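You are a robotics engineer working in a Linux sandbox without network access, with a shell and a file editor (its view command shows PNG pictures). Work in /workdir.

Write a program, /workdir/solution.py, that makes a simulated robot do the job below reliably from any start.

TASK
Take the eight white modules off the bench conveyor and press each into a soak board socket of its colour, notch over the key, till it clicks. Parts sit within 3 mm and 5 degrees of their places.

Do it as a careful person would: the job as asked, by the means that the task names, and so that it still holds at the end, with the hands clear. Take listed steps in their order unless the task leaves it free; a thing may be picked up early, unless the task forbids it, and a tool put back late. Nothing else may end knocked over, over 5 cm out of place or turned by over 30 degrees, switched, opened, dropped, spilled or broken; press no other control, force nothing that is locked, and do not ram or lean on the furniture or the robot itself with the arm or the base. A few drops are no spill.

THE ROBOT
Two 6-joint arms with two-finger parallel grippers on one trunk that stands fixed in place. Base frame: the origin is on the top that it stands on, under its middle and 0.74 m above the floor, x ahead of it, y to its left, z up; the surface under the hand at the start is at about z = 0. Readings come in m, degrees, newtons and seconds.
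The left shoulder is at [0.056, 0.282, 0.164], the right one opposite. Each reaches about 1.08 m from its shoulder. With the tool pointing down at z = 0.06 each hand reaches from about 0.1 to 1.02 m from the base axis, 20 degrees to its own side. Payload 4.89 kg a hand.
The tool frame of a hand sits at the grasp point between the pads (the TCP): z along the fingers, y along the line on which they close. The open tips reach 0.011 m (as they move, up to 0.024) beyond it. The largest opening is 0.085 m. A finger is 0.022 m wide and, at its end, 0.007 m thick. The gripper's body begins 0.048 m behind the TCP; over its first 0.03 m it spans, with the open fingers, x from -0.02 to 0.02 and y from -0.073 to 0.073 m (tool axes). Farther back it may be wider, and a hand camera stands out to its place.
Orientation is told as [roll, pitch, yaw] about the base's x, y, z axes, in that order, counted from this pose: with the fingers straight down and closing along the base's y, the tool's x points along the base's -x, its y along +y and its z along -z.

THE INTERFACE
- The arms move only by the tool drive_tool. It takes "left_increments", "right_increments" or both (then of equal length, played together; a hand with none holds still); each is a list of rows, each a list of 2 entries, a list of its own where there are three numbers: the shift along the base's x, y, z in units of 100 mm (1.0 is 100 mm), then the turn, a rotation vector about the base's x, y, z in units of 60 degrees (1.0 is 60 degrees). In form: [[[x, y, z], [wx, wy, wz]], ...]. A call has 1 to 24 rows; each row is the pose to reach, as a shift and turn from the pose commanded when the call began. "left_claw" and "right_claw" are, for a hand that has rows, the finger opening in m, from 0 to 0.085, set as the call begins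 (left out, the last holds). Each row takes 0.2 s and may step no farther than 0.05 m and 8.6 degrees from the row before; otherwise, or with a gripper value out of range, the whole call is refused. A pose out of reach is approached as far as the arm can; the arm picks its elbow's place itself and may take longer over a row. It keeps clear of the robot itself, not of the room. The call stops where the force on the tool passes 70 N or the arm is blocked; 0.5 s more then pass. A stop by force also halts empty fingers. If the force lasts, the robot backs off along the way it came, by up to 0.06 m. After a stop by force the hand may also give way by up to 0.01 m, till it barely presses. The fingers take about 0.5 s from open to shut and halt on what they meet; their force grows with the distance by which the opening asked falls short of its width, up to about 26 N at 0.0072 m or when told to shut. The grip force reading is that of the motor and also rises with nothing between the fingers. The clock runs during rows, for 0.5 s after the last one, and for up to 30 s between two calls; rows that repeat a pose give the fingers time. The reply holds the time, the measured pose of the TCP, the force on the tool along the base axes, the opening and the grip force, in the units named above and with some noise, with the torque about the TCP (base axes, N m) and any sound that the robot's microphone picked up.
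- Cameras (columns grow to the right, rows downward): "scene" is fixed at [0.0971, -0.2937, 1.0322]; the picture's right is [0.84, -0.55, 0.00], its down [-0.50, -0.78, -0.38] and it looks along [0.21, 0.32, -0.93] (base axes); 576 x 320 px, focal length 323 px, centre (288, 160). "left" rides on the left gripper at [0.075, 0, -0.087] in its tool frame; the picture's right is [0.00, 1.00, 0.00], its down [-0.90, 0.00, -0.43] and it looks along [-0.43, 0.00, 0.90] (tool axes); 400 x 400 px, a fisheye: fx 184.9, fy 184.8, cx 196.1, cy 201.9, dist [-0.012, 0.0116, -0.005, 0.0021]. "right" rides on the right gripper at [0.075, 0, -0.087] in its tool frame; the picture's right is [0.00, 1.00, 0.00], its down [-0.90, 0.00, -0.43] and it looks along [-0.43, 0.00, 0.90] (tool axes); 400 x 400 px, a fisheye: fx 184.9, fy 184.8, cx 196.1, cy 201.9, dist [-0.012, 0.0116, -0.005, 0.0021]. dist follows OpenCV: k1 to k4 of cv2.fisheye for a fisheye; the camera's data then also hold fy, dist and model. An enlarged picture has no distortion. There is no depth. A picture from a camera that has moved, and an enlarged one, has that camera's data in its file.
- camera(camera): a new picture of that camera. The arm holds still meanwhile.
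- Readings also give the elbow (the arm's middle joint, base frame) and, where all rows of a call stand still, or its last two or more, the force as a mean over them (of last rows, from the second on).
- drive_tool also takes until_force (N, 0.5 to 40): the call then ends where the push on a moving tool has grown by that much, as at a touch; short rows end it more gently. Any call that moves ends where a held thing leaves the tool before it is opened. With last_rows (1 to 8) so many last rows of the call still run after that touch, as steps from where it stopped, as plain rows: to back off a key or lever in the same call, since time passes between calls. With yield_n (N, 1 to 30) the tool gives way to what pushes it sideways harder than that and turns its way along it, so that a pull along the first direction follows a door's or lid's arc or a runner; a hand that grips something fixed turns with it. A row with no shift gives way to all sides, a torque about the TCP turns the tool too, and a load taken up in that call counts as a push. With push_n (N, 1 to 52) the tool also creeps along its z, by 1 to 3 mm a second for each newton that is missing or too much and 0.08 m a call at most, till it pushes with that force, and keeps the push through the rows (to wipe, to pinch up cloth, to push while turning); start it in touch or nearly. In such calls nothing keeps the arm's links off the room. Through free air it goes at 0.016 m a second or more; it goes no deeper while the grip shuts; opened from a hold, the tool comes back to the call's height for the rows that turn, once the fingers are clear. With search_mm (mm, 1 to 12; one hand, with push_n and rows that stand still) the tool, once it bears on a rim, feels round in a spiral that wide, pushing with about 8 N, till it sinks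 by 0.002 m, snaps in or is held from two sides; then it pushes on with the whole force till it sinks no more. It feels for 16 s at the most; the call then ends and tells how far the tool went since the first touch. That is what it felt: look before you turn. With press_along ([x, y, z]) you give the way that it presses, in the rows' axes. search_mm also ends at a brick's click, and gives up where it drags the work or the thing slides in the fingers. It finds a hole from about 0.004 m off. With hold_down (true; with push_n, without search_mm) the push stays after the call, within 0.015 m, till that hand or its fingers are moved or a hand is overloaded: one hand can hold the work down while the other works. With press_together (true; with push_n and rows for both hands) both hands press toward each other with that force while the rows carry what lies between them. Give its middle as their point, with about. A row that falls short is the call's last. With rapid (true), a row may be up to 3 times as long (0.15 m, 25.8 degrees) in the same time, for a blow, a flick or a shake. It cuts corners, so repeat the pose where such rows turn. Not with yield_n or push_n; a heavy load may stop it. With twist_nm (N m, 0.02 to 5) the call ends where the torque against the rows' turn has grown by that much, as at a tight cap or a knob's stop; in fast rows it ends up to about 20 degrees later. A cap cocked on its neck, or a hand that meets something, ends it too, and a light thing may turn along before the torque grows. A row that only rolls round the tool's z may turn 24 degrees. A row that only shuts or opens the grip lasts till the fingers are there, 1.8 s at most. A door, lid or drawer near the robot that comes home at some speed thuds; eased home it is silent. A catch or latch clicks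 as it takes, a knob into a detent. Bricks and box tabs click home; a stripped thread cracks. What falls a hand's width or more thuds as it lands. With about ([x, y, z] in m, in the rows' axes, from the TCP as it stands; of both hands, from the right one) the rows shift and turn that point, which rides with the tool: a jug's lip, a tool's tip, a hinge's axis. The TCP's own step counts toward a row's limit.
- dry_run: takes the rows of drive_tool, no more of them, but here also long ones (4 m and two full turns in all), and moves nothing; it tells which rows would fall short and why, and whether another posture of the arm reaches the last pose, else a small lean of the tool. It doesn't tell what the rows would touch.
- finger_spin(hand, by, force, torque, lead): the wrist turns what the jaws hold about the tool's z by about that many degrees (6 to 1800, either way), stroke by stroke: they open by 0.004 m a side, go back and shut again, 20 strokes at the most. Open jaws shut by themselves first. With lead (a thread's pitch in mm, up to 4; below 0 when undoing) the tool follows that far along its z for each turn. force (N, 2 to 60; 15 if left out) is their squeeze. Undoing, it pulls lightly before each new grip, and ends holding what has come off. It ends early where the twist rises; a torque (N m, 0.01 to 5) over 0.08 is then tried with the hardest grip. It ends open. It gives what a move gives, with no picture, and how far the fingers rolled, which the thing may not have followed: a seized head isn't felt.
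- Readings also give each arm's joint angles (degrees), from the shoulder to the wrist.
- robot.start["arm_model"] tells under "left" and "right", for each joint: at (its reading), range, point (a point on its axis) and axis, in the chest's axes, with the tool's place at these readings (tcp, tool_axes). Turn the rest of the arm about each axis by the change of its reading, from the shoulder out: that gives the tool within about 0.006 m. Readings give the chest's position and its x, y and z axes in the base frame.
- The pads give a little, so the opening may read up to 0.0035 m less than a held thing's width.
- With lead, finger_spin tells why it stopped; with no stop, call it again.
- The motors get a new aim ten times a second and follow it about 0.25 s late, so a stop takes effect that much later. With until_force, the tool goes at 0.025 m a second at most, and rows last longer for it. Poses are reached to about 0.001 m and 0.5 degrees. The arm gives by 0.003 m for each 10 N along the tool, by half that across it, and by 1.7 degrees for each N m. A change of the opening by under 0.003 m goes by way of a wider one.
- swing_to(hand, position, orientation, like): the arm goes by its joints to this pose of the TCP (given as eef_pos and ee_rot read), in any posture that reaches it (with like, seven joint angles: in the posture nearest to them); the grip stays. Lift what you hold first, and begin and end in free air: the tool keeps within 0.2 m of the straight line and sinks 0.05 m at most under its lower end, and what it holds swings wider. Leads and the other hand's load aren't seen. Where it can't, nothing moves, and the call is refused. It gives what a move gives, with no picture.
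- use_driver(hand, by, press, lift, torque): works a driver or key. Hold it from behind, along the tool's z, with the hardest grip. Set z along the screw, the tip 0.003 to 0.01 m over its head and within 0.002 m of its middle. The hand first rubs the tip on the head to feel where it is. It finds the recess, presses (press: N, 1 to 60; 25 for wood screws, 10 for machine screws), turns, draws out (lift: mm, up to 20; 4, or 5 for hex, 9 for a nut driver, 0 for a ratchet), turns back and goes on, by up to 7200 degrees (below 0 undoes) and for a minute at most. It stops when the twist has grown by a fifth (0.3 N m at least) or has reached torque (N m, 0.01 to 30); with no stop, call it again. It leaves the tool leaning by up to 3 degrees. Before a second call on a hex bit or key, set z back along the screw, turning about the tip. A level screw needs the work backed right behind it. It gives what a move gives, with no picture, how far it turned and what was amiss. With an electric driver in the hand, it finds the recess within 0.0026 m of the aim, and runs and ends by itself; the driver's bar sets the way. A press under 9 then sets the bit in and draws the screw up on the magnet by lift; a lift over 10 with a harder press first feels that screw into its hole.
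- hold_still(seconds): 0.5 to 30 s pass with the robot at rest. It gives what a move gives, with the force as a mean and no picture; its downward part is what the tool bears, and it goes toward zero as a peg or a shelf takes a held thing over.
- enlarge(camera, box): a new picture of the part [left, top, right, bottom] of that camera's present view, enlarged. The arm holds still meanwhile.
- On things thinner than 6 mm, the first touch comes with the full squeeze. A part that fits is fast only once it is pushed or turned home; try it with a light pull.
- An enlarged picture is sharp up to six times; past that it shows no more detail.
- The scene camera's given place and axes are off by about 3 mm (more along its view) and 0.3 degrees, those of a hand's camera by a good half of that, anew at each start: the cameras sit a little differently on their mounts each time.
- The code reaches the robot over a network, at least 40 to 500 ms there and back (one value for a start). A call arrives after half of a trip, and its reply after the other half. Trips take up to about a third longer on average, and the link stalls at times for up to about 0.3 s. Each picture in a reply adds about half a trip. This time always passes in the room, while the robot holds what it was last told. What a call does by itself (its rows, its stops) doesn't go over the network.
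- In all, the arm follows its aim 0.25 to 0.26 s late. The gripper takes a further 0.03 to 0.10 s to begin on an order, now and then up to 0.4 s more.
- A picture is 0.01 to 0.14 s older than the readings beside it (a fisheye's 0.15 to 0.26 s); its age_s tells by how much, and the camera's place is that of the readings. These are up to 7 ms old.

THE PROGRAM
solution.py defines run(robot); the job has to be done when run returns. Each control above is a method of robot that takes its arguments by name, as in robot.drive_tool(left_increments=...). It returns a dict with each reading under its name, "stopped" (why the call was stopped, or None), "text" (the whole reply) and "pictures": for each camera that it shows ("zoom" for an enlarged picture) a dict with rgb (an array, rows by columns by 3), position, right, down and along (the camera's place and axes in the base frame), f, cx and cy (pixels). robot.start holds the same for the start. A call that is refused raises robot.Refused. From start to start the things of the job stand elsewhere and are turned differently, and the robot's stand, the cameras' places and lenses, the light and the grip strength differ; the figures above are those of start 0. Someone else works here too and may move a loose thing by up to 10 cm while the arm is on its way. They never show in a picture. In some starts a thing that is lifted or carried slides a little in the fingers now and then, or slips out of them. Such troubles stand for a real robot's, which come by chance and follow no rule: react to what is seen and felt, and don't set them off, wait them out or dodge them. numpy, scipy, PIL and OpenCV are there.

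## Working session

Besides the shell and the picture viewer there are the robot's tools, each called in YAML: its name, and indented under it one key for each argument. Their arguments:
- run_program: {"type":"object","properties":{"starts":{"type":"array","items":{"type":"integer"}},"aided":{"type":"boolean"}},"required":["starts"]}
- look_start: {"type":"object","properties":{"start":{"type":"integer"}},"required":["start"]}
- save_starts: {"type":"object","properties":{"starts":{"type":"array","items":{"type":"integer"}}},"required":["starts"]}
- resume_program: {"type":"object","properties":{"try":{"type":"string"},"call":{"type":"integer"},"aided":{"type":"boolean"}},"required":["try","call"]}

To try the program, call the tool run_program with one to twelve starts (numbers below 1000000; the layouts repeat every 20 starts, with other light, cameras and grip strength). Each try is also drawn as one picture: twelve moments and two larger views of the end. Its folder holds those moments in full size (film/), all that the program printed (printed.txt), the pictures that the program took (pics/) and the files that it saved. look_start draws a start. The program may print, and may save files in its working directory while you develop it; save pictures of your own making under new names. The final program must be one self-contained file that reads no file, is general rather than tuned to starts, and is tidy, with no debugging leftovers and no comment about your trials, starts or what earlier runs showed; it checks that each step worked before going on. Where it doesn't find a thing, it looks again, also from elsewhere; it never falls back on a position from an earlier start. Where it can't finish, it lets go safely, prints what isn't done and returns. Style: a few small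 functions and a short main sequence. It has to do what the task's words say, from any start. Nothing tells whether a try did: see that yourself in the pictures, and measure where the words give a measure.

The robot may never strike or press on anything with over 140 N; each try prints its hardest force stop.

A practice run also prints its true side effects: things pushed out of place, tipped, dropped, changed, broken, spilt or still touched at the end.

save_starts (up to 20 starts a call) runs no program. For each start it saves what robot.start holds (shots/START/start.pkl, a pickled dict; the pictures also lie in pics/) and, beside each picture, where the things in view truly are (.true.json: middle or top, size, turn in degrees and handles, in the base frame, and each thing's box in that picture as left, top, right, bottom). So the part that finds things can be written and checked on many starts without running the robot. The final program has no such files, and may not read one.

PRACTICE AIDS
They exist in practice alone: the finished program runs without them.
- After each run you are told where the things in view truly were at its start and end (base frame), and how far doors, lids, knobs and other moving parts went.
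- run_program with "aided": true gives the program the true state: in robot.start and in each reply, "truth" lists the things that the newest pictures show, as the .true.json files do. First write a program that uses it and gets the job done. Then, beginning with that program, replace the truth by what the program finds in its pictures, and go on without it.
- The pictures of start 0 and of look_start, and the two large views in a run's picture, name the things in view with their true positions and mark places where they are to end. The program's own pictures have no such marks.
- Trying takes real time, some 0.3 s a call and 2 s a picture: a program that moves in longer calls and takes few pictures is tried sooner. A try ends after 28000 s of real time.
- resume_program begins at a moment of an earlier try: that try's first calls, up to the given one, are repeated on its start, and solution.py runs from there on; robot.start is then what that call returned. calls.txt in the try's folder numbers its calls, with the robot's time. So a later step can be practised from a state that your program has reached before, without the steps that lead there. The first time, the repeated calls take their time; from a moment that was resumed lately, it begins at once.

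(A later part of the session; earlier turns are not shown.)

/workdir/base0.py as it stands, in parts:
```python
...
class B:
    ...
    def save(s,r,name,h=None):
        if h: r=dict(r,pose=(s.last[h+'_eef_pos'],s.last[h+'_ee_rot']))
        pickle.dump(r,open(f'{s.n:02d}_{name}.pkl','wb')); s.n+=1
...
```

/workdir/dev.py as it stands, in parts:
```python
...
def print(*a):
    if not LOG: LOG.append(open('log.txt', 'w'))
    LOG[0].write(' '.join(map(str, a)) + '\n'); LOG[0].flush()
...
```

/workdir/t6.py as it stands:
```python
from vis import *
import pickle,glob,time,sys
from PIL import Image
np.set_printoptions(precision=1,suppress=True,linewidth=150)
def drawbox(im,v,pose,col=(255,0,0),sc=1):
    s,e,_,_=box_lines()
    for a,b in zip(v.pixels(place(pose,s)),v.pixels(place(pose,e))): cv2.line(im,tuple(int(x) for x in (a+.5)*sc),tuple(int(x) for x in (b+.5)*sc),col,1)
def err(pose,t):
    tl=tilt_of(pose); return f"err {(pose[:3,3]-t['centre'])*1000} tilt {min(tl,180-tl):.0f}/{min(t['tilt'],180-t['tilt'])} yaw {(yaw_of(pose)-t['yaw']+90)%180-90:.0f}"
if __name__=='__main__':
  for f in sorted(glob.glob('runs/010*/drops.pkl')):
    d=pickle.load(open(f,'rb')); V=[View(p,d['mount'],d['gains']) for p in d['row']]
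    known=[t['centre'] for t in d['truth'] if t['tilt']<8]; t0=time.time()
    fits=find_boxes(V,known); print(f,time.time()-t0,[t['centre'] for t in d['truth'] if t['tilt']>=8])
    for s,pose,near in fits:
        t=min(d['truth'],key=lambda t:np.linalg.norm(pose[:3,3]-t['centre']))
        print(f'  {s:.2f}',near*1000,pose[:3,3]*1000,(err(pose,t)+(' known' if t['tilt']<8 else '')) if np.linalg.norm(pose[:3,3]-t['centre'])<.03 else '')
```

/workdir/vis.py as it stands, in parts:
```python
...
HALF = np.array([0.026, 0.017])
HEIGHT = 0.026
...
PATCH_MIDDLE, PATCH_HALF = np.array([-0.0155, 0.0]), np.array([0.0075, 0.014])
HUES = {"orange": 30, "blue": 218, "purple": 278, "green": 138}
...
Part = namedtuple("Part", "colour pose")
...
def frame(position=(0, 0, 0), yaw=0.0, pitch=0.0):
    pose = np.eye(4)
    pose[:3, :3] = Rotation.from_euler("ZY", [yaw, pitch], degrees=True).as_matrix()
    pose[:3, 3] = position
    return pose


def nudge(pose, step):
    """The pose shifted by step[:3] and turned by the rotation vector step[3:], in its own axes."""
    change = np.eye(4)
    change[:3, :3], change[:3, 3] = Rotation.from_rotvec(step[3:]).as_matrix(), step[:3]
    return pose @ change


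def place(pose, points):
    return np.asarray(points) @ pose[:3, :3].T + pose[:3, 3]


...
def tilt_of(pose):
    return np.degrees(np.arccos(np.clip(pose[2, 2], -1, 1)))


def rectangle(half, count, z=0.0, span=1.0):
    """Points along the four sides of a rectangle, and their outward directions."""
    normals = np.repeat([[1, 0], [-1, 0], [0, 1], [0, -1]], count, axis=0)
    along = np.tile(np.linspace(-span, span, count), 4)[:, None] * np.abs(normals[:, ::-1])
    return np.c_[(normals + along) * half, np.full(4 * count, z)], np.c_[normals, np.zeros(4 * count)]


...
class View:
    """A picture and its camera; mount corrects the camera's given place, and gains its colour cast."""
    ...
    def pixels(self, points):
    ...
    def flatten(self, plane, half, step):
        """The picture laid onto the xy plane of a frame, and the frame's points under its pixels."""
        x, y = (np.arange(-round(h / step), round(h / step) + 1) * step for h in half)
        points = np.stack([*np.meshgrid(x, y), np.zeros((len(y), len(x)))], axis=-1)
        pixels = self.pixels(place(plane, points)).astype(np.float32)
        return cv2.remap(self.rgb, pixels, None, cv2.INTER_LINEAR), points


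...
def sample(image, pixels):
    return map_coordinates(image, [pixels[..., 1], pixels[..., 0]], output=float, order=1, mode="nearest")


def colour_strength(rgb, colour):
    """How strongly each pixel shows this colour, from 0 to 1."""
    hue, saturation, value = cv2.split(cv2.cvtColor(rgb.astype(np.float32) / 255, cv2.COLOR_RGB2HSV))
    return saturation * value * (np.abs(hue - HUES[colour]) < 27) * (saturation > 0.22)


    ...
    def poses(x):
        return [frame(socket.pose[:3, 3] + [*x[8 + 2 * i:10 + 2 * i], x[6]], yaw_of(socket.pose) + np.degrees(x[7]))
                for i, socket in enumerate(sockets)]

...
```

View /workdir/v/a.png

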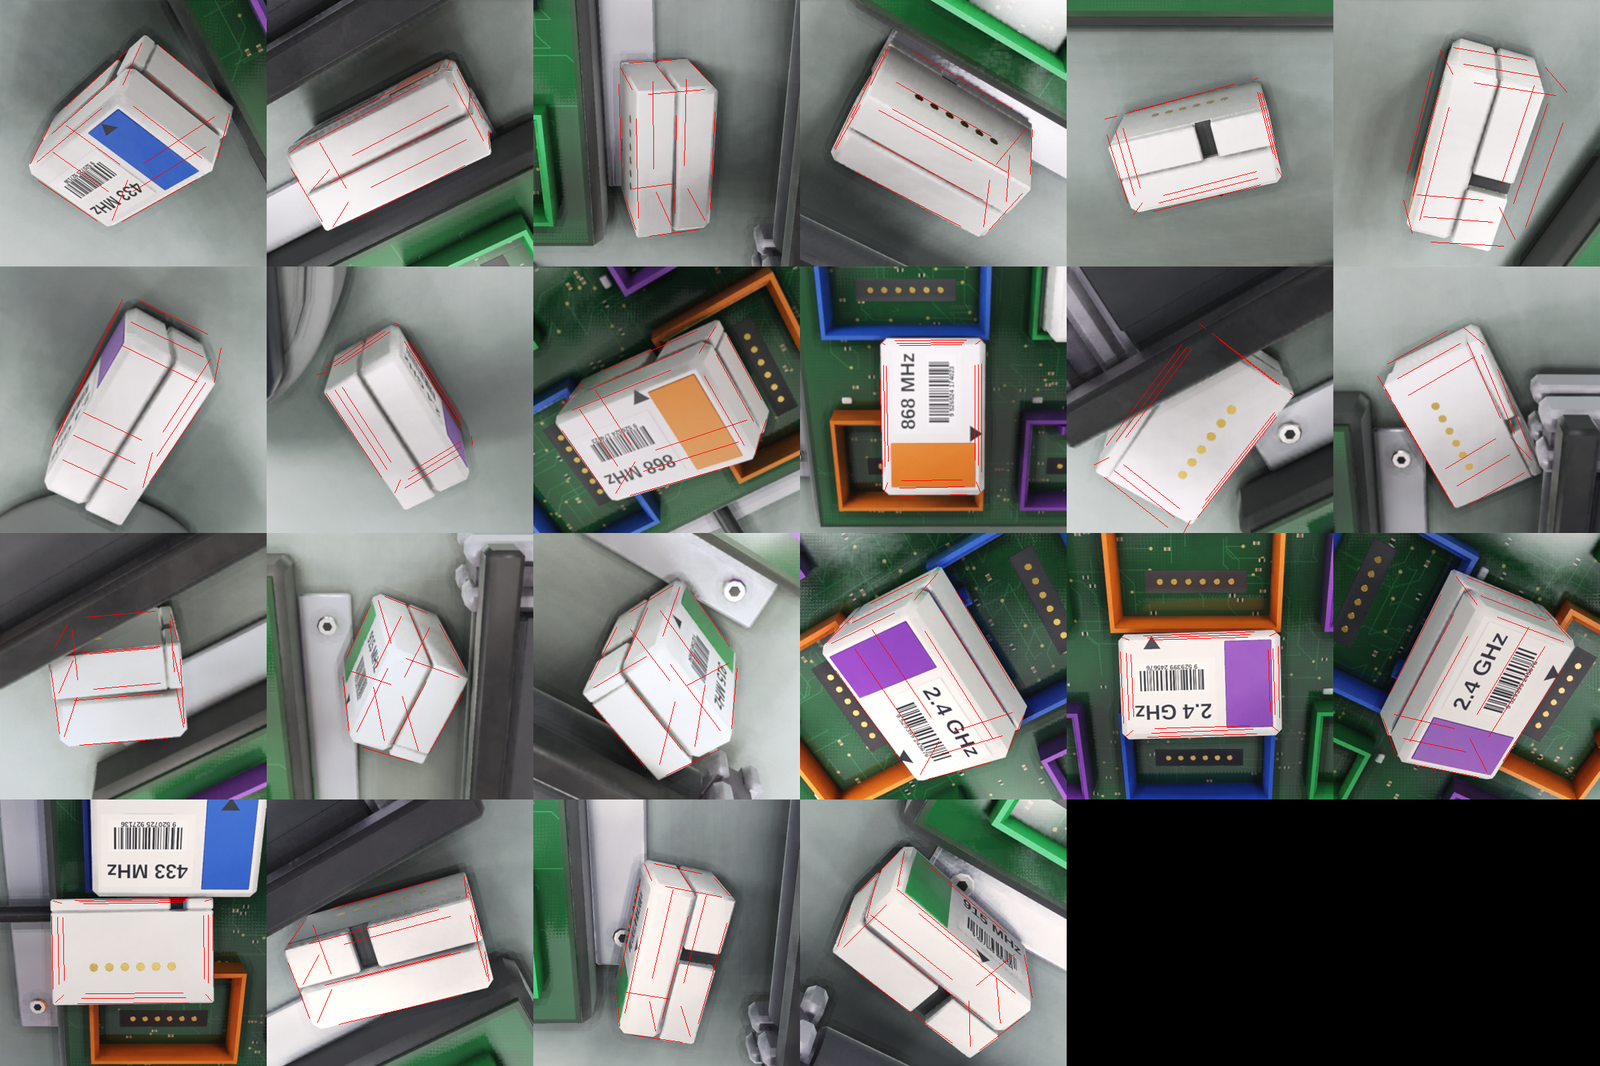

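```bash
cd /workdir && cat > t8.py <<'EOF'
from vis import *
import pickle,glob
from PIL import Image
np.set_printoptions(precision=1,suppress=True,linewidth=150)
rows=[]
for f in sorted(glob.glob('runs/010*/drops.pkl'))[1:3]:
    d=pickle.load(open(f,'rb')); V=[View(p,d['mount'],d['gains']) for p in d['row']]
    b=np.mean([s[1][:3,3] for s in d['sockets']],axis=0); print(b*1000,[ (v.position-b)*1000 for v in V[2:5]])
    r=[]
    for z in (.048,.06,.072,.084):
        fl=[v.flatten(frame([b[0],b[1]+.2,z]),(.11,.08),.0005)[0].mean(2) for v in V[2:5]]
        im=np.dstack(fl).astype(np.uint8).copy()
        for y in range(0,321,40): cv2.line(im,(0,y),(10,y),(255,255,0))
        r.append(im)
    rows.append(np.hstack(r))
Image.fromarray(np.vstack(rows)).save('v/a.png')
EOF
python t8.py
```

```text
[ 285.1 -298.9   26. ] [array([-56.8, 101.4, 223.4]), array([ 14. , 201.2, 224.5]), array([-56.3, 301.4, 222.6])]
[ 285.5 -200.3   25.4] [array([-53.2,  99.7, 222.5]), array([ 17. , 199.7, 222. ]), array([-53.5, 300.1, 222.2])]
```

View /workdir/v/a.png

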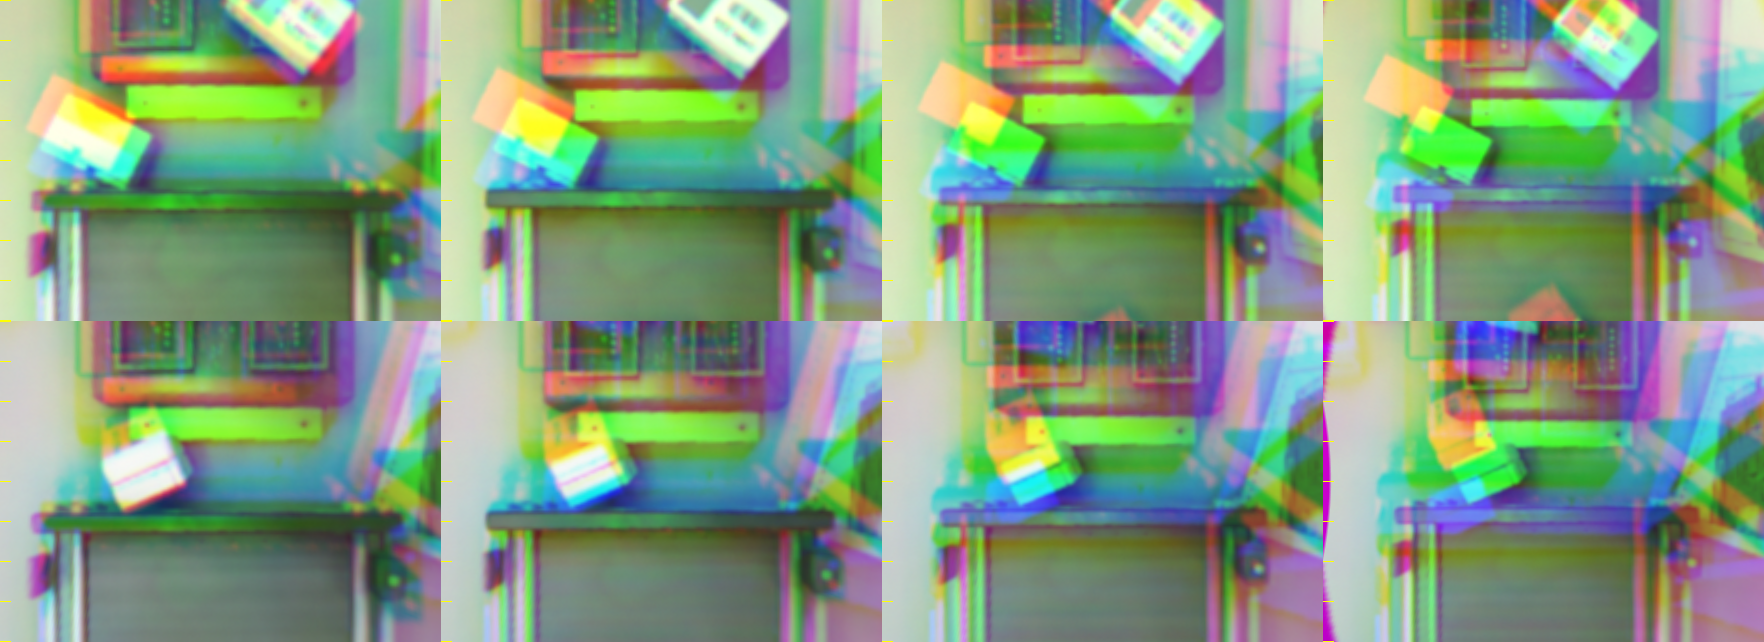

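```bash
cd /workdir && cat > part1b.py <<'EOF'


# ---------------------------------------------------------------- finding a module that has tumbled

BOX = np.array([*HALF, HEIGHT / 2])


def box_lines():
    """A module's edges and seam about its middle: their ends, and the outward directions of the faces beside them."""
    lines = []
    for along, first, second in (np.eye(3), np.eye(3)[[1, 0, 2]], np.eye(3)[[2, 0, 1]]):
        for a in (first, -first):
            for b in (second, -second) + ((0 * second,) if second[2] else ()):
                lines.append([(a + b - 0.7 * along) * (BOX - 0.0005), (a + b + 0.7 * along) * (BOX - 0.0005), a, b])
    return np.array(lines).transpose(1, 0, 2)


def box_cues(view, blur):
    """For each pixel: how white it is, whether it is on a thin dark line, and an edge's direction as a double angle."""
    white = cv2.GaussianBlur(view.rgb.min(axis=2).astype(np.float32), (0, 0), 0.7) + 10
    bench = np.median(white[white > 0.55 * np.percentile(white, 99)])
    closed = cv2.morphologyEx(white, cv2.MORPH_CLOSE, np.ones((5, 5)))
    line = np.clip((closed - white) / bench / 0.08, 0, 1) * (closed > 0.7 * bench)
    slope = np.stack(np.gradient(np.log(white + 20)), axis=-1) @ [1j, 1]
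    edge = slope ** 2 / (np.abs(slope) ** 2 + 0.015 ** 2)
    layers = np.dstack([np.clip(closed / bench - 0.3, 0, 1), line, edge.real, edge.imag])
    return cv2.GaussianBlur(layers.astype(np.float32), (0, 0), blur)


def box_scores(view, cues, middles, turns):
    """How well a white box with a seam matches the picture at each of many poses."""
    def look_up(pixels):
        return cv2.remap(cues, pixels.astype(np.float32), None, cv2.INTER_LINEAR)

    starts, ends, faces, other_faces = box_lines()
    eye = np.einsum("nij,ni->nj", turns, view.position - middles)
    shown, other_shown = (eye @ side.T > np.abs(side) @ BOX for side in (faces, other_faces))
    weights = (shown != other_shown) * np.linalg.norm(ends - starts, axis=1)
    start, end = (view.pixels(middles[:, None] + points @ turns.transpose(0, 2, 1)) for points in (starts, ends))
    found = sum(look_up(start + share * (end - start)) for share in np.linspace(0, 1, 6)) / 6
    agreement = (found[..., 2:] @ [1, 1j] * np.exp(-2j * np.angle((end - start) @ [1j, -1]))).real
    agreement *= np.where(other_faces.any(axis=1), 1, 0.3 + 1.5 * found[..., 1])
    inside = look_up(0.35 * (start + end) + 0.3 * start.mean(axis=1, keepdims=True))[..., 0]
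    return (agreement * weights).sum(axis=1) / (weights.sum(axis=1) + 1e-9) + 0.7 * inside.mean(axis=1)


def fit_box(views, near, count):
    """The score and the pose of the box that matches best near a point, by breeding count random guesses."""
    random, fits = np.random.default_rng(0), []
    coarse, fine = ([box_cues(view, blur) for view in views] for blur in (2.5, 0.8))
    for lying in Rotation.from_euler("zx", [[0, 0], [0, 90], [90, 90]], degrees=True):
        middles = near + random.normal(0, 0.007, (4 * count, 3))
        turns = Rotation.from_euler("xyz", random.uniform(-1, 1, (4 * count, 3)) * [0.5, 0.5, np.pi]) * lying
        for spread in np.geomspace(1, 0.08, 12):
            scores = np.mean([box_scores(view, cues, middles, turns.as_matrix())
                              for view, cues in zip(views, coarse if spread > 0.4 else fine)], axis=0)
            best = np.argsort(-scores)[np.arange(count) % int(0.1 * count * spread)]
            fits.append((scores.max(), nudge(frame(middles[best[0]]), [0, 0, 0, *turns[best[0]].as_rotvec()])))
            middles = middles[best] + random.normal(0, 0.003 * spread, (count, 3))
            turns = turns[best] * Rotation.from_rotvec(random.normal(0, 0.15 * spread, (count, 3)))
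    return max(fits, key=lambda fit: fit[0])


def find_boxes(views, known):
    """The middles of boxes at the whitest places in the views, apart from the known ones; the best match first."""
    eyes = np.array([view.position for view in views])
    low, high = eyes.min(axis=0) - 0.12, eyes.max(axis=0) + 0.12
    grid = np.mgrid[low[0]:high[0]:0.005, low[1]:high[1]:0.005, 0.015:0.09:0.005].reshape(3, -1).T
    weights = np.exp(-((grid[:, :2] - eyes[:, None, :2]) ** 2).sum(axis=-1) / 0.12 ** 2)
    whiteness = np.average([sample(box_cues(view, 4)[..., 0], view.pixels(grid)) for view in views], 0, weights)
    for middle in known:
        whiteness[np.linalg.norm((grid - middle) * [1, 1, 0.6], axis=1) < 0.03] = 0
    fits = []
    for _ in range(12):
        near = grid[whiteness.argmax()]
        whiteness[np.linalg.norm((grid - near) * [1, 1, 0.4], axis=1) < 0.03] = 0
        closest = np.argsort(np.linalg.norm(eyes - near, axis=1))[:3]
        fits.append(fit_box([views[i] for i in closest], near, 600))
    middles = list(known)
    for score, pose in sorted(fits, key=lambda fit: -fit[0]):
        if score > 0.9 and all(np.linalg.norm(pose[:3, 3] - middle) > 0.02 for middle in middles):
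            middles.append(pose[:3, 3])
            print('box', round(score, 2), pose[:3, 3] * 1000)
    return middles[len(known):]


def module_in(box, views):
    """The module that fills a box: its top is where a colour patch shows, or else underneath."""
    turns = Rotation.from_euler("xz", [[0, 0], [0, 180], [180, 0], [180, 180]], degrees=True).as_rotvec()
    tops = [nudge(box, [0, 0, 0, *turn]) @ frame([0, 0, BOX[2]]) for turn in turns]
    patch = rectangle(0.5 * PATCH_HALF, 4)[0] + [*PATCH_MIDDLE, 0]
    options = [(0.12, Part(None, min(tops, key=lambda top: top[2, 3])))]
    for view in views:
        for colour in HUES:
            strength = colour_strength(view.rgb, colour)
            options += [(np.median(sample(strength, view.pixels(place(top, patch)))), Part(colour, top))
                        for top in tops if top[:3, 2] @ (view.position - top[:3, 3]) > 0.02]
    return max(options, key=lambda option: option[0])[1]
EOF
cat part1.py part1b.py > vis.py
cat > t7.py <<'EOF'
from t6 import *
def shrink(p,k):
    q=dict(p); n=round(400*k); k=n/400; q['rgb']=cv2.resize(p['rgb'],(n,n),interpolation=cv2.INTER_AREA); q['f']=p['f']*k; q['cx']=(p['cx']+.5)*k-.5; q['cy']=(p['cy']+.5)*k-.5; return q
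rng=np.random.default_rng(1)
for f in sorted(glob.glob('runs/010*/drops.pkl')):
    d=pickle.load(open(f,'rb')); R=[View(p,d['mount'],d['gains']) for p in d['row']]
    known=[np.array(t['centre']) for t in d['truth'] if t['tilt']<8]; t0=time.time()
    print(f,[t['centre'] for t in d['truth'] if t['tilt']>=8]); find_boxes(R,known); print(time.time()-t0)
    for t,ps in d['close']:
        if not ps: continue
        c=np.array(t['centre'])+rng.normal(0,.003,3); o=[]
        for k in (.3,.45):
            V=[View(shrink(p,k),d['mount'],d['gains']) for p in ps]
            s,pose=fit_box(V,c,1500); m=module_in(pose,V); o.append(f'{s:.2f} '+err(pose,t)+f' {m.colour} {tilt_of(m.pose):.0f}/{t["tilt"]}')
        print('   ',len(ps),' | '.join(o))
EOF
python t7.py
```

```text
runs/010_start15/drops.pkl [[0.179, -0.205, 0.024], [0.318, -0.122, 0.02], [0.402, -0.201, 0.017]]
box 1.22 [ 315.5 -125.2   21.7]
box 1.2 [ 177.3 -205.7   24. ]
box 1.14 [ 399.3 -202.6   18.8]
box 1.06 [201.  196.8  77.9]
box 1.04 [200.5  -3.   77.7]
box 1.04 [195.3 -21.8  31. ]
6.9019365310668945
    1 1.40 err [-0.5  0.4  0.5] tilt 29/29 yaw 0 blue 29/29 | 1.44 err [-0.4  0.6  0.8] tilt 30/29 yaw 1 blue 30/29
    3 1.44 err [-0.4 -0.4 -0.9] tilt 78/77 yaw 1 None 102/103 | 1.44 err [-0.7 -0.  -1. ] tilt 79/77 yaw 0 None 101/103
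    2 1.64 err [-1.4 -0.3 -0.7] tilt 88/90 yaw -1 None 92/90 | 1.62 err [-1.3 -0.2 -0.8] tilt 89/90 yaw -1 None 91/90
runs/010_start2/drops.pkl [[0.057, 0.067, 0.017], [0.293, -0.401, 0.047], [0.215, -0.109, 0.013], [0.134, -0.31, 0.013]]
box 1.25 [ 293.2 -399.8   48.4]
box 1.22 [ 213.9 -107.7   17.7]
box 1.16 [ 133.  -309.6   16.1]
box 1.07 [201.8 197.7  79.2]
box 1.06 [197.1   4.9  27.5]
box 1.05 [180.6  -5.8  -5.8]
box 1.01 [ 424.7 -418.7   24.4]
box 0.94 [ 412.3 -202.1   46.8]
6.718017578125
    2 1.60 err [0.2 1.4 0.6] tilt 88/90 yaw -0 purple 88/90 | 1.61 err [0.4 1.5 0.8] tilt 88/90 yaw 0 purple 88/90
    2 1.30 err [ 0.7  0.5 -0.4] tilt 20/18 yaw 1 orange 20/18 | 1.29 err [ 0.6  0.6 -0. ] tilt 19/18 yaw 1 orange 19/18
    2 1.16 err [-1.3 -1.3  6.4] tilt 26/0 yaw 6 None 154/180 | 1.13 err [-1.1 -0.8  7. ] tilt 26/0 yaw 6 None 154/180
runs/010_start7/drops.pkl [[0.246, -0.008, 0.028]]
box 1.2 [245.3  -8.7  29.5]
box 1.05 [188.3  87.9  51. ]
box 1.03 [188.3 108.4  51. ]
box 0.98 [198.2 485.8  -6.2]
box 0.97 [ 430.1 -140.9   32.2]
box 0.92 [167.9  99.9   9.7]
box 0.91 [419.5 -96.8  24.6]
6.962528228759766
    3 1.35 err [ 0.7  0.2 -0.9] tilt 82/82 yaw 1 green 82/82 | 1.37 err [ 0.8  0.2 -0.6] tilt 82/82 yaw 2 green 82/82
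runs/010_start8/drops.pkl [[0.285, -0.161, 0.044], [0.287, -0.324, 0.045], [0.332, -0.018, 0.019]]
box 1.36 [ 283.  -162.    47.2]
box 1.26 [ 285.1 -327.1   45.4]
box 1.21 [329.9 -17.9  21.6]
box 1.04 [177.7 104.   -6.1]
box 1.04 [194.2  79.9  29.4]
box 1.0 [201.3  96.6  79.1]
6.770990371704102
    3 1.39 err [-0.  -1.2  0. ] tilt 22/21 yaw 0 purple 22/21 | 1.40 err [-0.  -1.4 -0.2] tilt 22/21 yaw -0 purple 22/21
    1 1.47 err [-3.9 -0.6  3.8] tilt 19/23 yaw 3 None 161/157 | 1.49 err [-4.2 -0.4  5.4] tilt 19/23 yaw 3 None 161/157
    3 1.41 err [-0.8 -0.6  1.3] tilt 84/83 yaw -0 green 84/83 | 1.43 err [-0.6 -0.7  0.8] tilt 84/83 yaw -0 green 84/83
```

```bash
cd /workdir && sed -i 's/weights = (shown != other_shown) \* np.linalg.norm(ends - starts, axis=1)/weights = shown != other_shown/' part1b.py && cat part1.py part1b.py > vis.py && python t7.py | cut -c1-75
```

```text
runs/010_start15/drops.pkl [[0.179, -0.205, 0.024], [0.318, -0.122, 0.02], 
box 1.18 [ 315.8 -125.    21.3]
box 1.18 [ 177.5 -205.8   23.9]
box 1.15 [ 399.6 -202.7   18.3]
box 0.97 [200.9 197.1  78.3]
box 0.97 [158.4   4.1  17.3]
box 0.96 [185.6 -12.4  60.5]
box 0.95 [200.6   7.4  77.5]
6.159294366836548
    1 1.42 err [-0.5  0.1 -0.2] tilt 29/29 yaw 0 blue 29/29 | 1.45 err [-0.
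    3 1.39 err [-0.5 -0.4 -0.6] tilt 78/77 yaw 1 None 102/103 | 1.39 err [-
    2 1.61 err [-1.4 -0.3 -0.5] tilt 88/90 yaw -1 None 92/90 | 1.60 err [-1
runs/010_start2/drops.pkl [[0.057, 0.067, 0.017], [0.293, -0.401, 0.047], [
box 1.26 [ 293.2 -400.2   48.4]
box 1.21 [ 214.3 -107.7   19. ]
box 1.15 [ 132.8 -309.6   16. ]
box 1.02 [ 419.6 -166.3   33.4]
box 1.02 [174.6  -3.   38. ]
box 1.0 [161.4 -10.   21.1]
box 0.99 [ 425.8 -421.2   22.4]
box 0.98 [201.8 198.7  80.1]
6.032457113265991
    2 1.55 err [0.3 1.3 0.5] tilt 88/90 yaw -1 purple 88/90 | 1.55 err [0.2
    2 1.31 err [ 0.6  0.5 -0.3] tilt 19/18 yaw 1 orange 19/18 | 1.30 err [ 
    2 1.15 err [-1.1 -1.2  6.5] tilt 26/0 yaw 5 None 154/180 | 1.13 err [0.
runs/010_start7/drops.pkl [[0.246, -0.008, 0.028]]
box 1.23 [244.9  -8.5  29.4]
box 1.01 [161.3  90.9  15.4]
box 0.97 [187.9  87.6  53.7]
box 0.94 [ 428.5 -142.3   37.3]
box 0.93 [421.4 -86.5  29.3]
6.383190155029297
    3 1.35 err [ 0.5  0.3 -1. ] tilt 81/82 yaw 1 green 81/82 | 1.37 err [ 0
runs/010_start8/drops.pkl [[0.285, -0.161, 0.044], [0.287, -0.324, 0.045], 
box 1.34 [ 283.1 -162.1   46.5]
box 1.26 [ 286.1 -327.7   44. ]
box 1.2 [329.  -19.   22.3]
box 0.98 [158.  105.5  16.3]
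box 0.96 [185.   85.3  50.3]
6.239194631576538
    3 1.37 err [-0.1 -1.1 -0.2] tilt 22/21 yaw 0 purple 22/21 | 1.36 err [-
    1 1.44 err [-2.4 -0.1  5.7] tilt 28/23 yaw 5 None 152/157 | 1.46 err [-
    3 1.38 err [-0.7 -0.7  1.6] tilt 84/83 yaw -1 green 84/83 | 1.40 err [-
```

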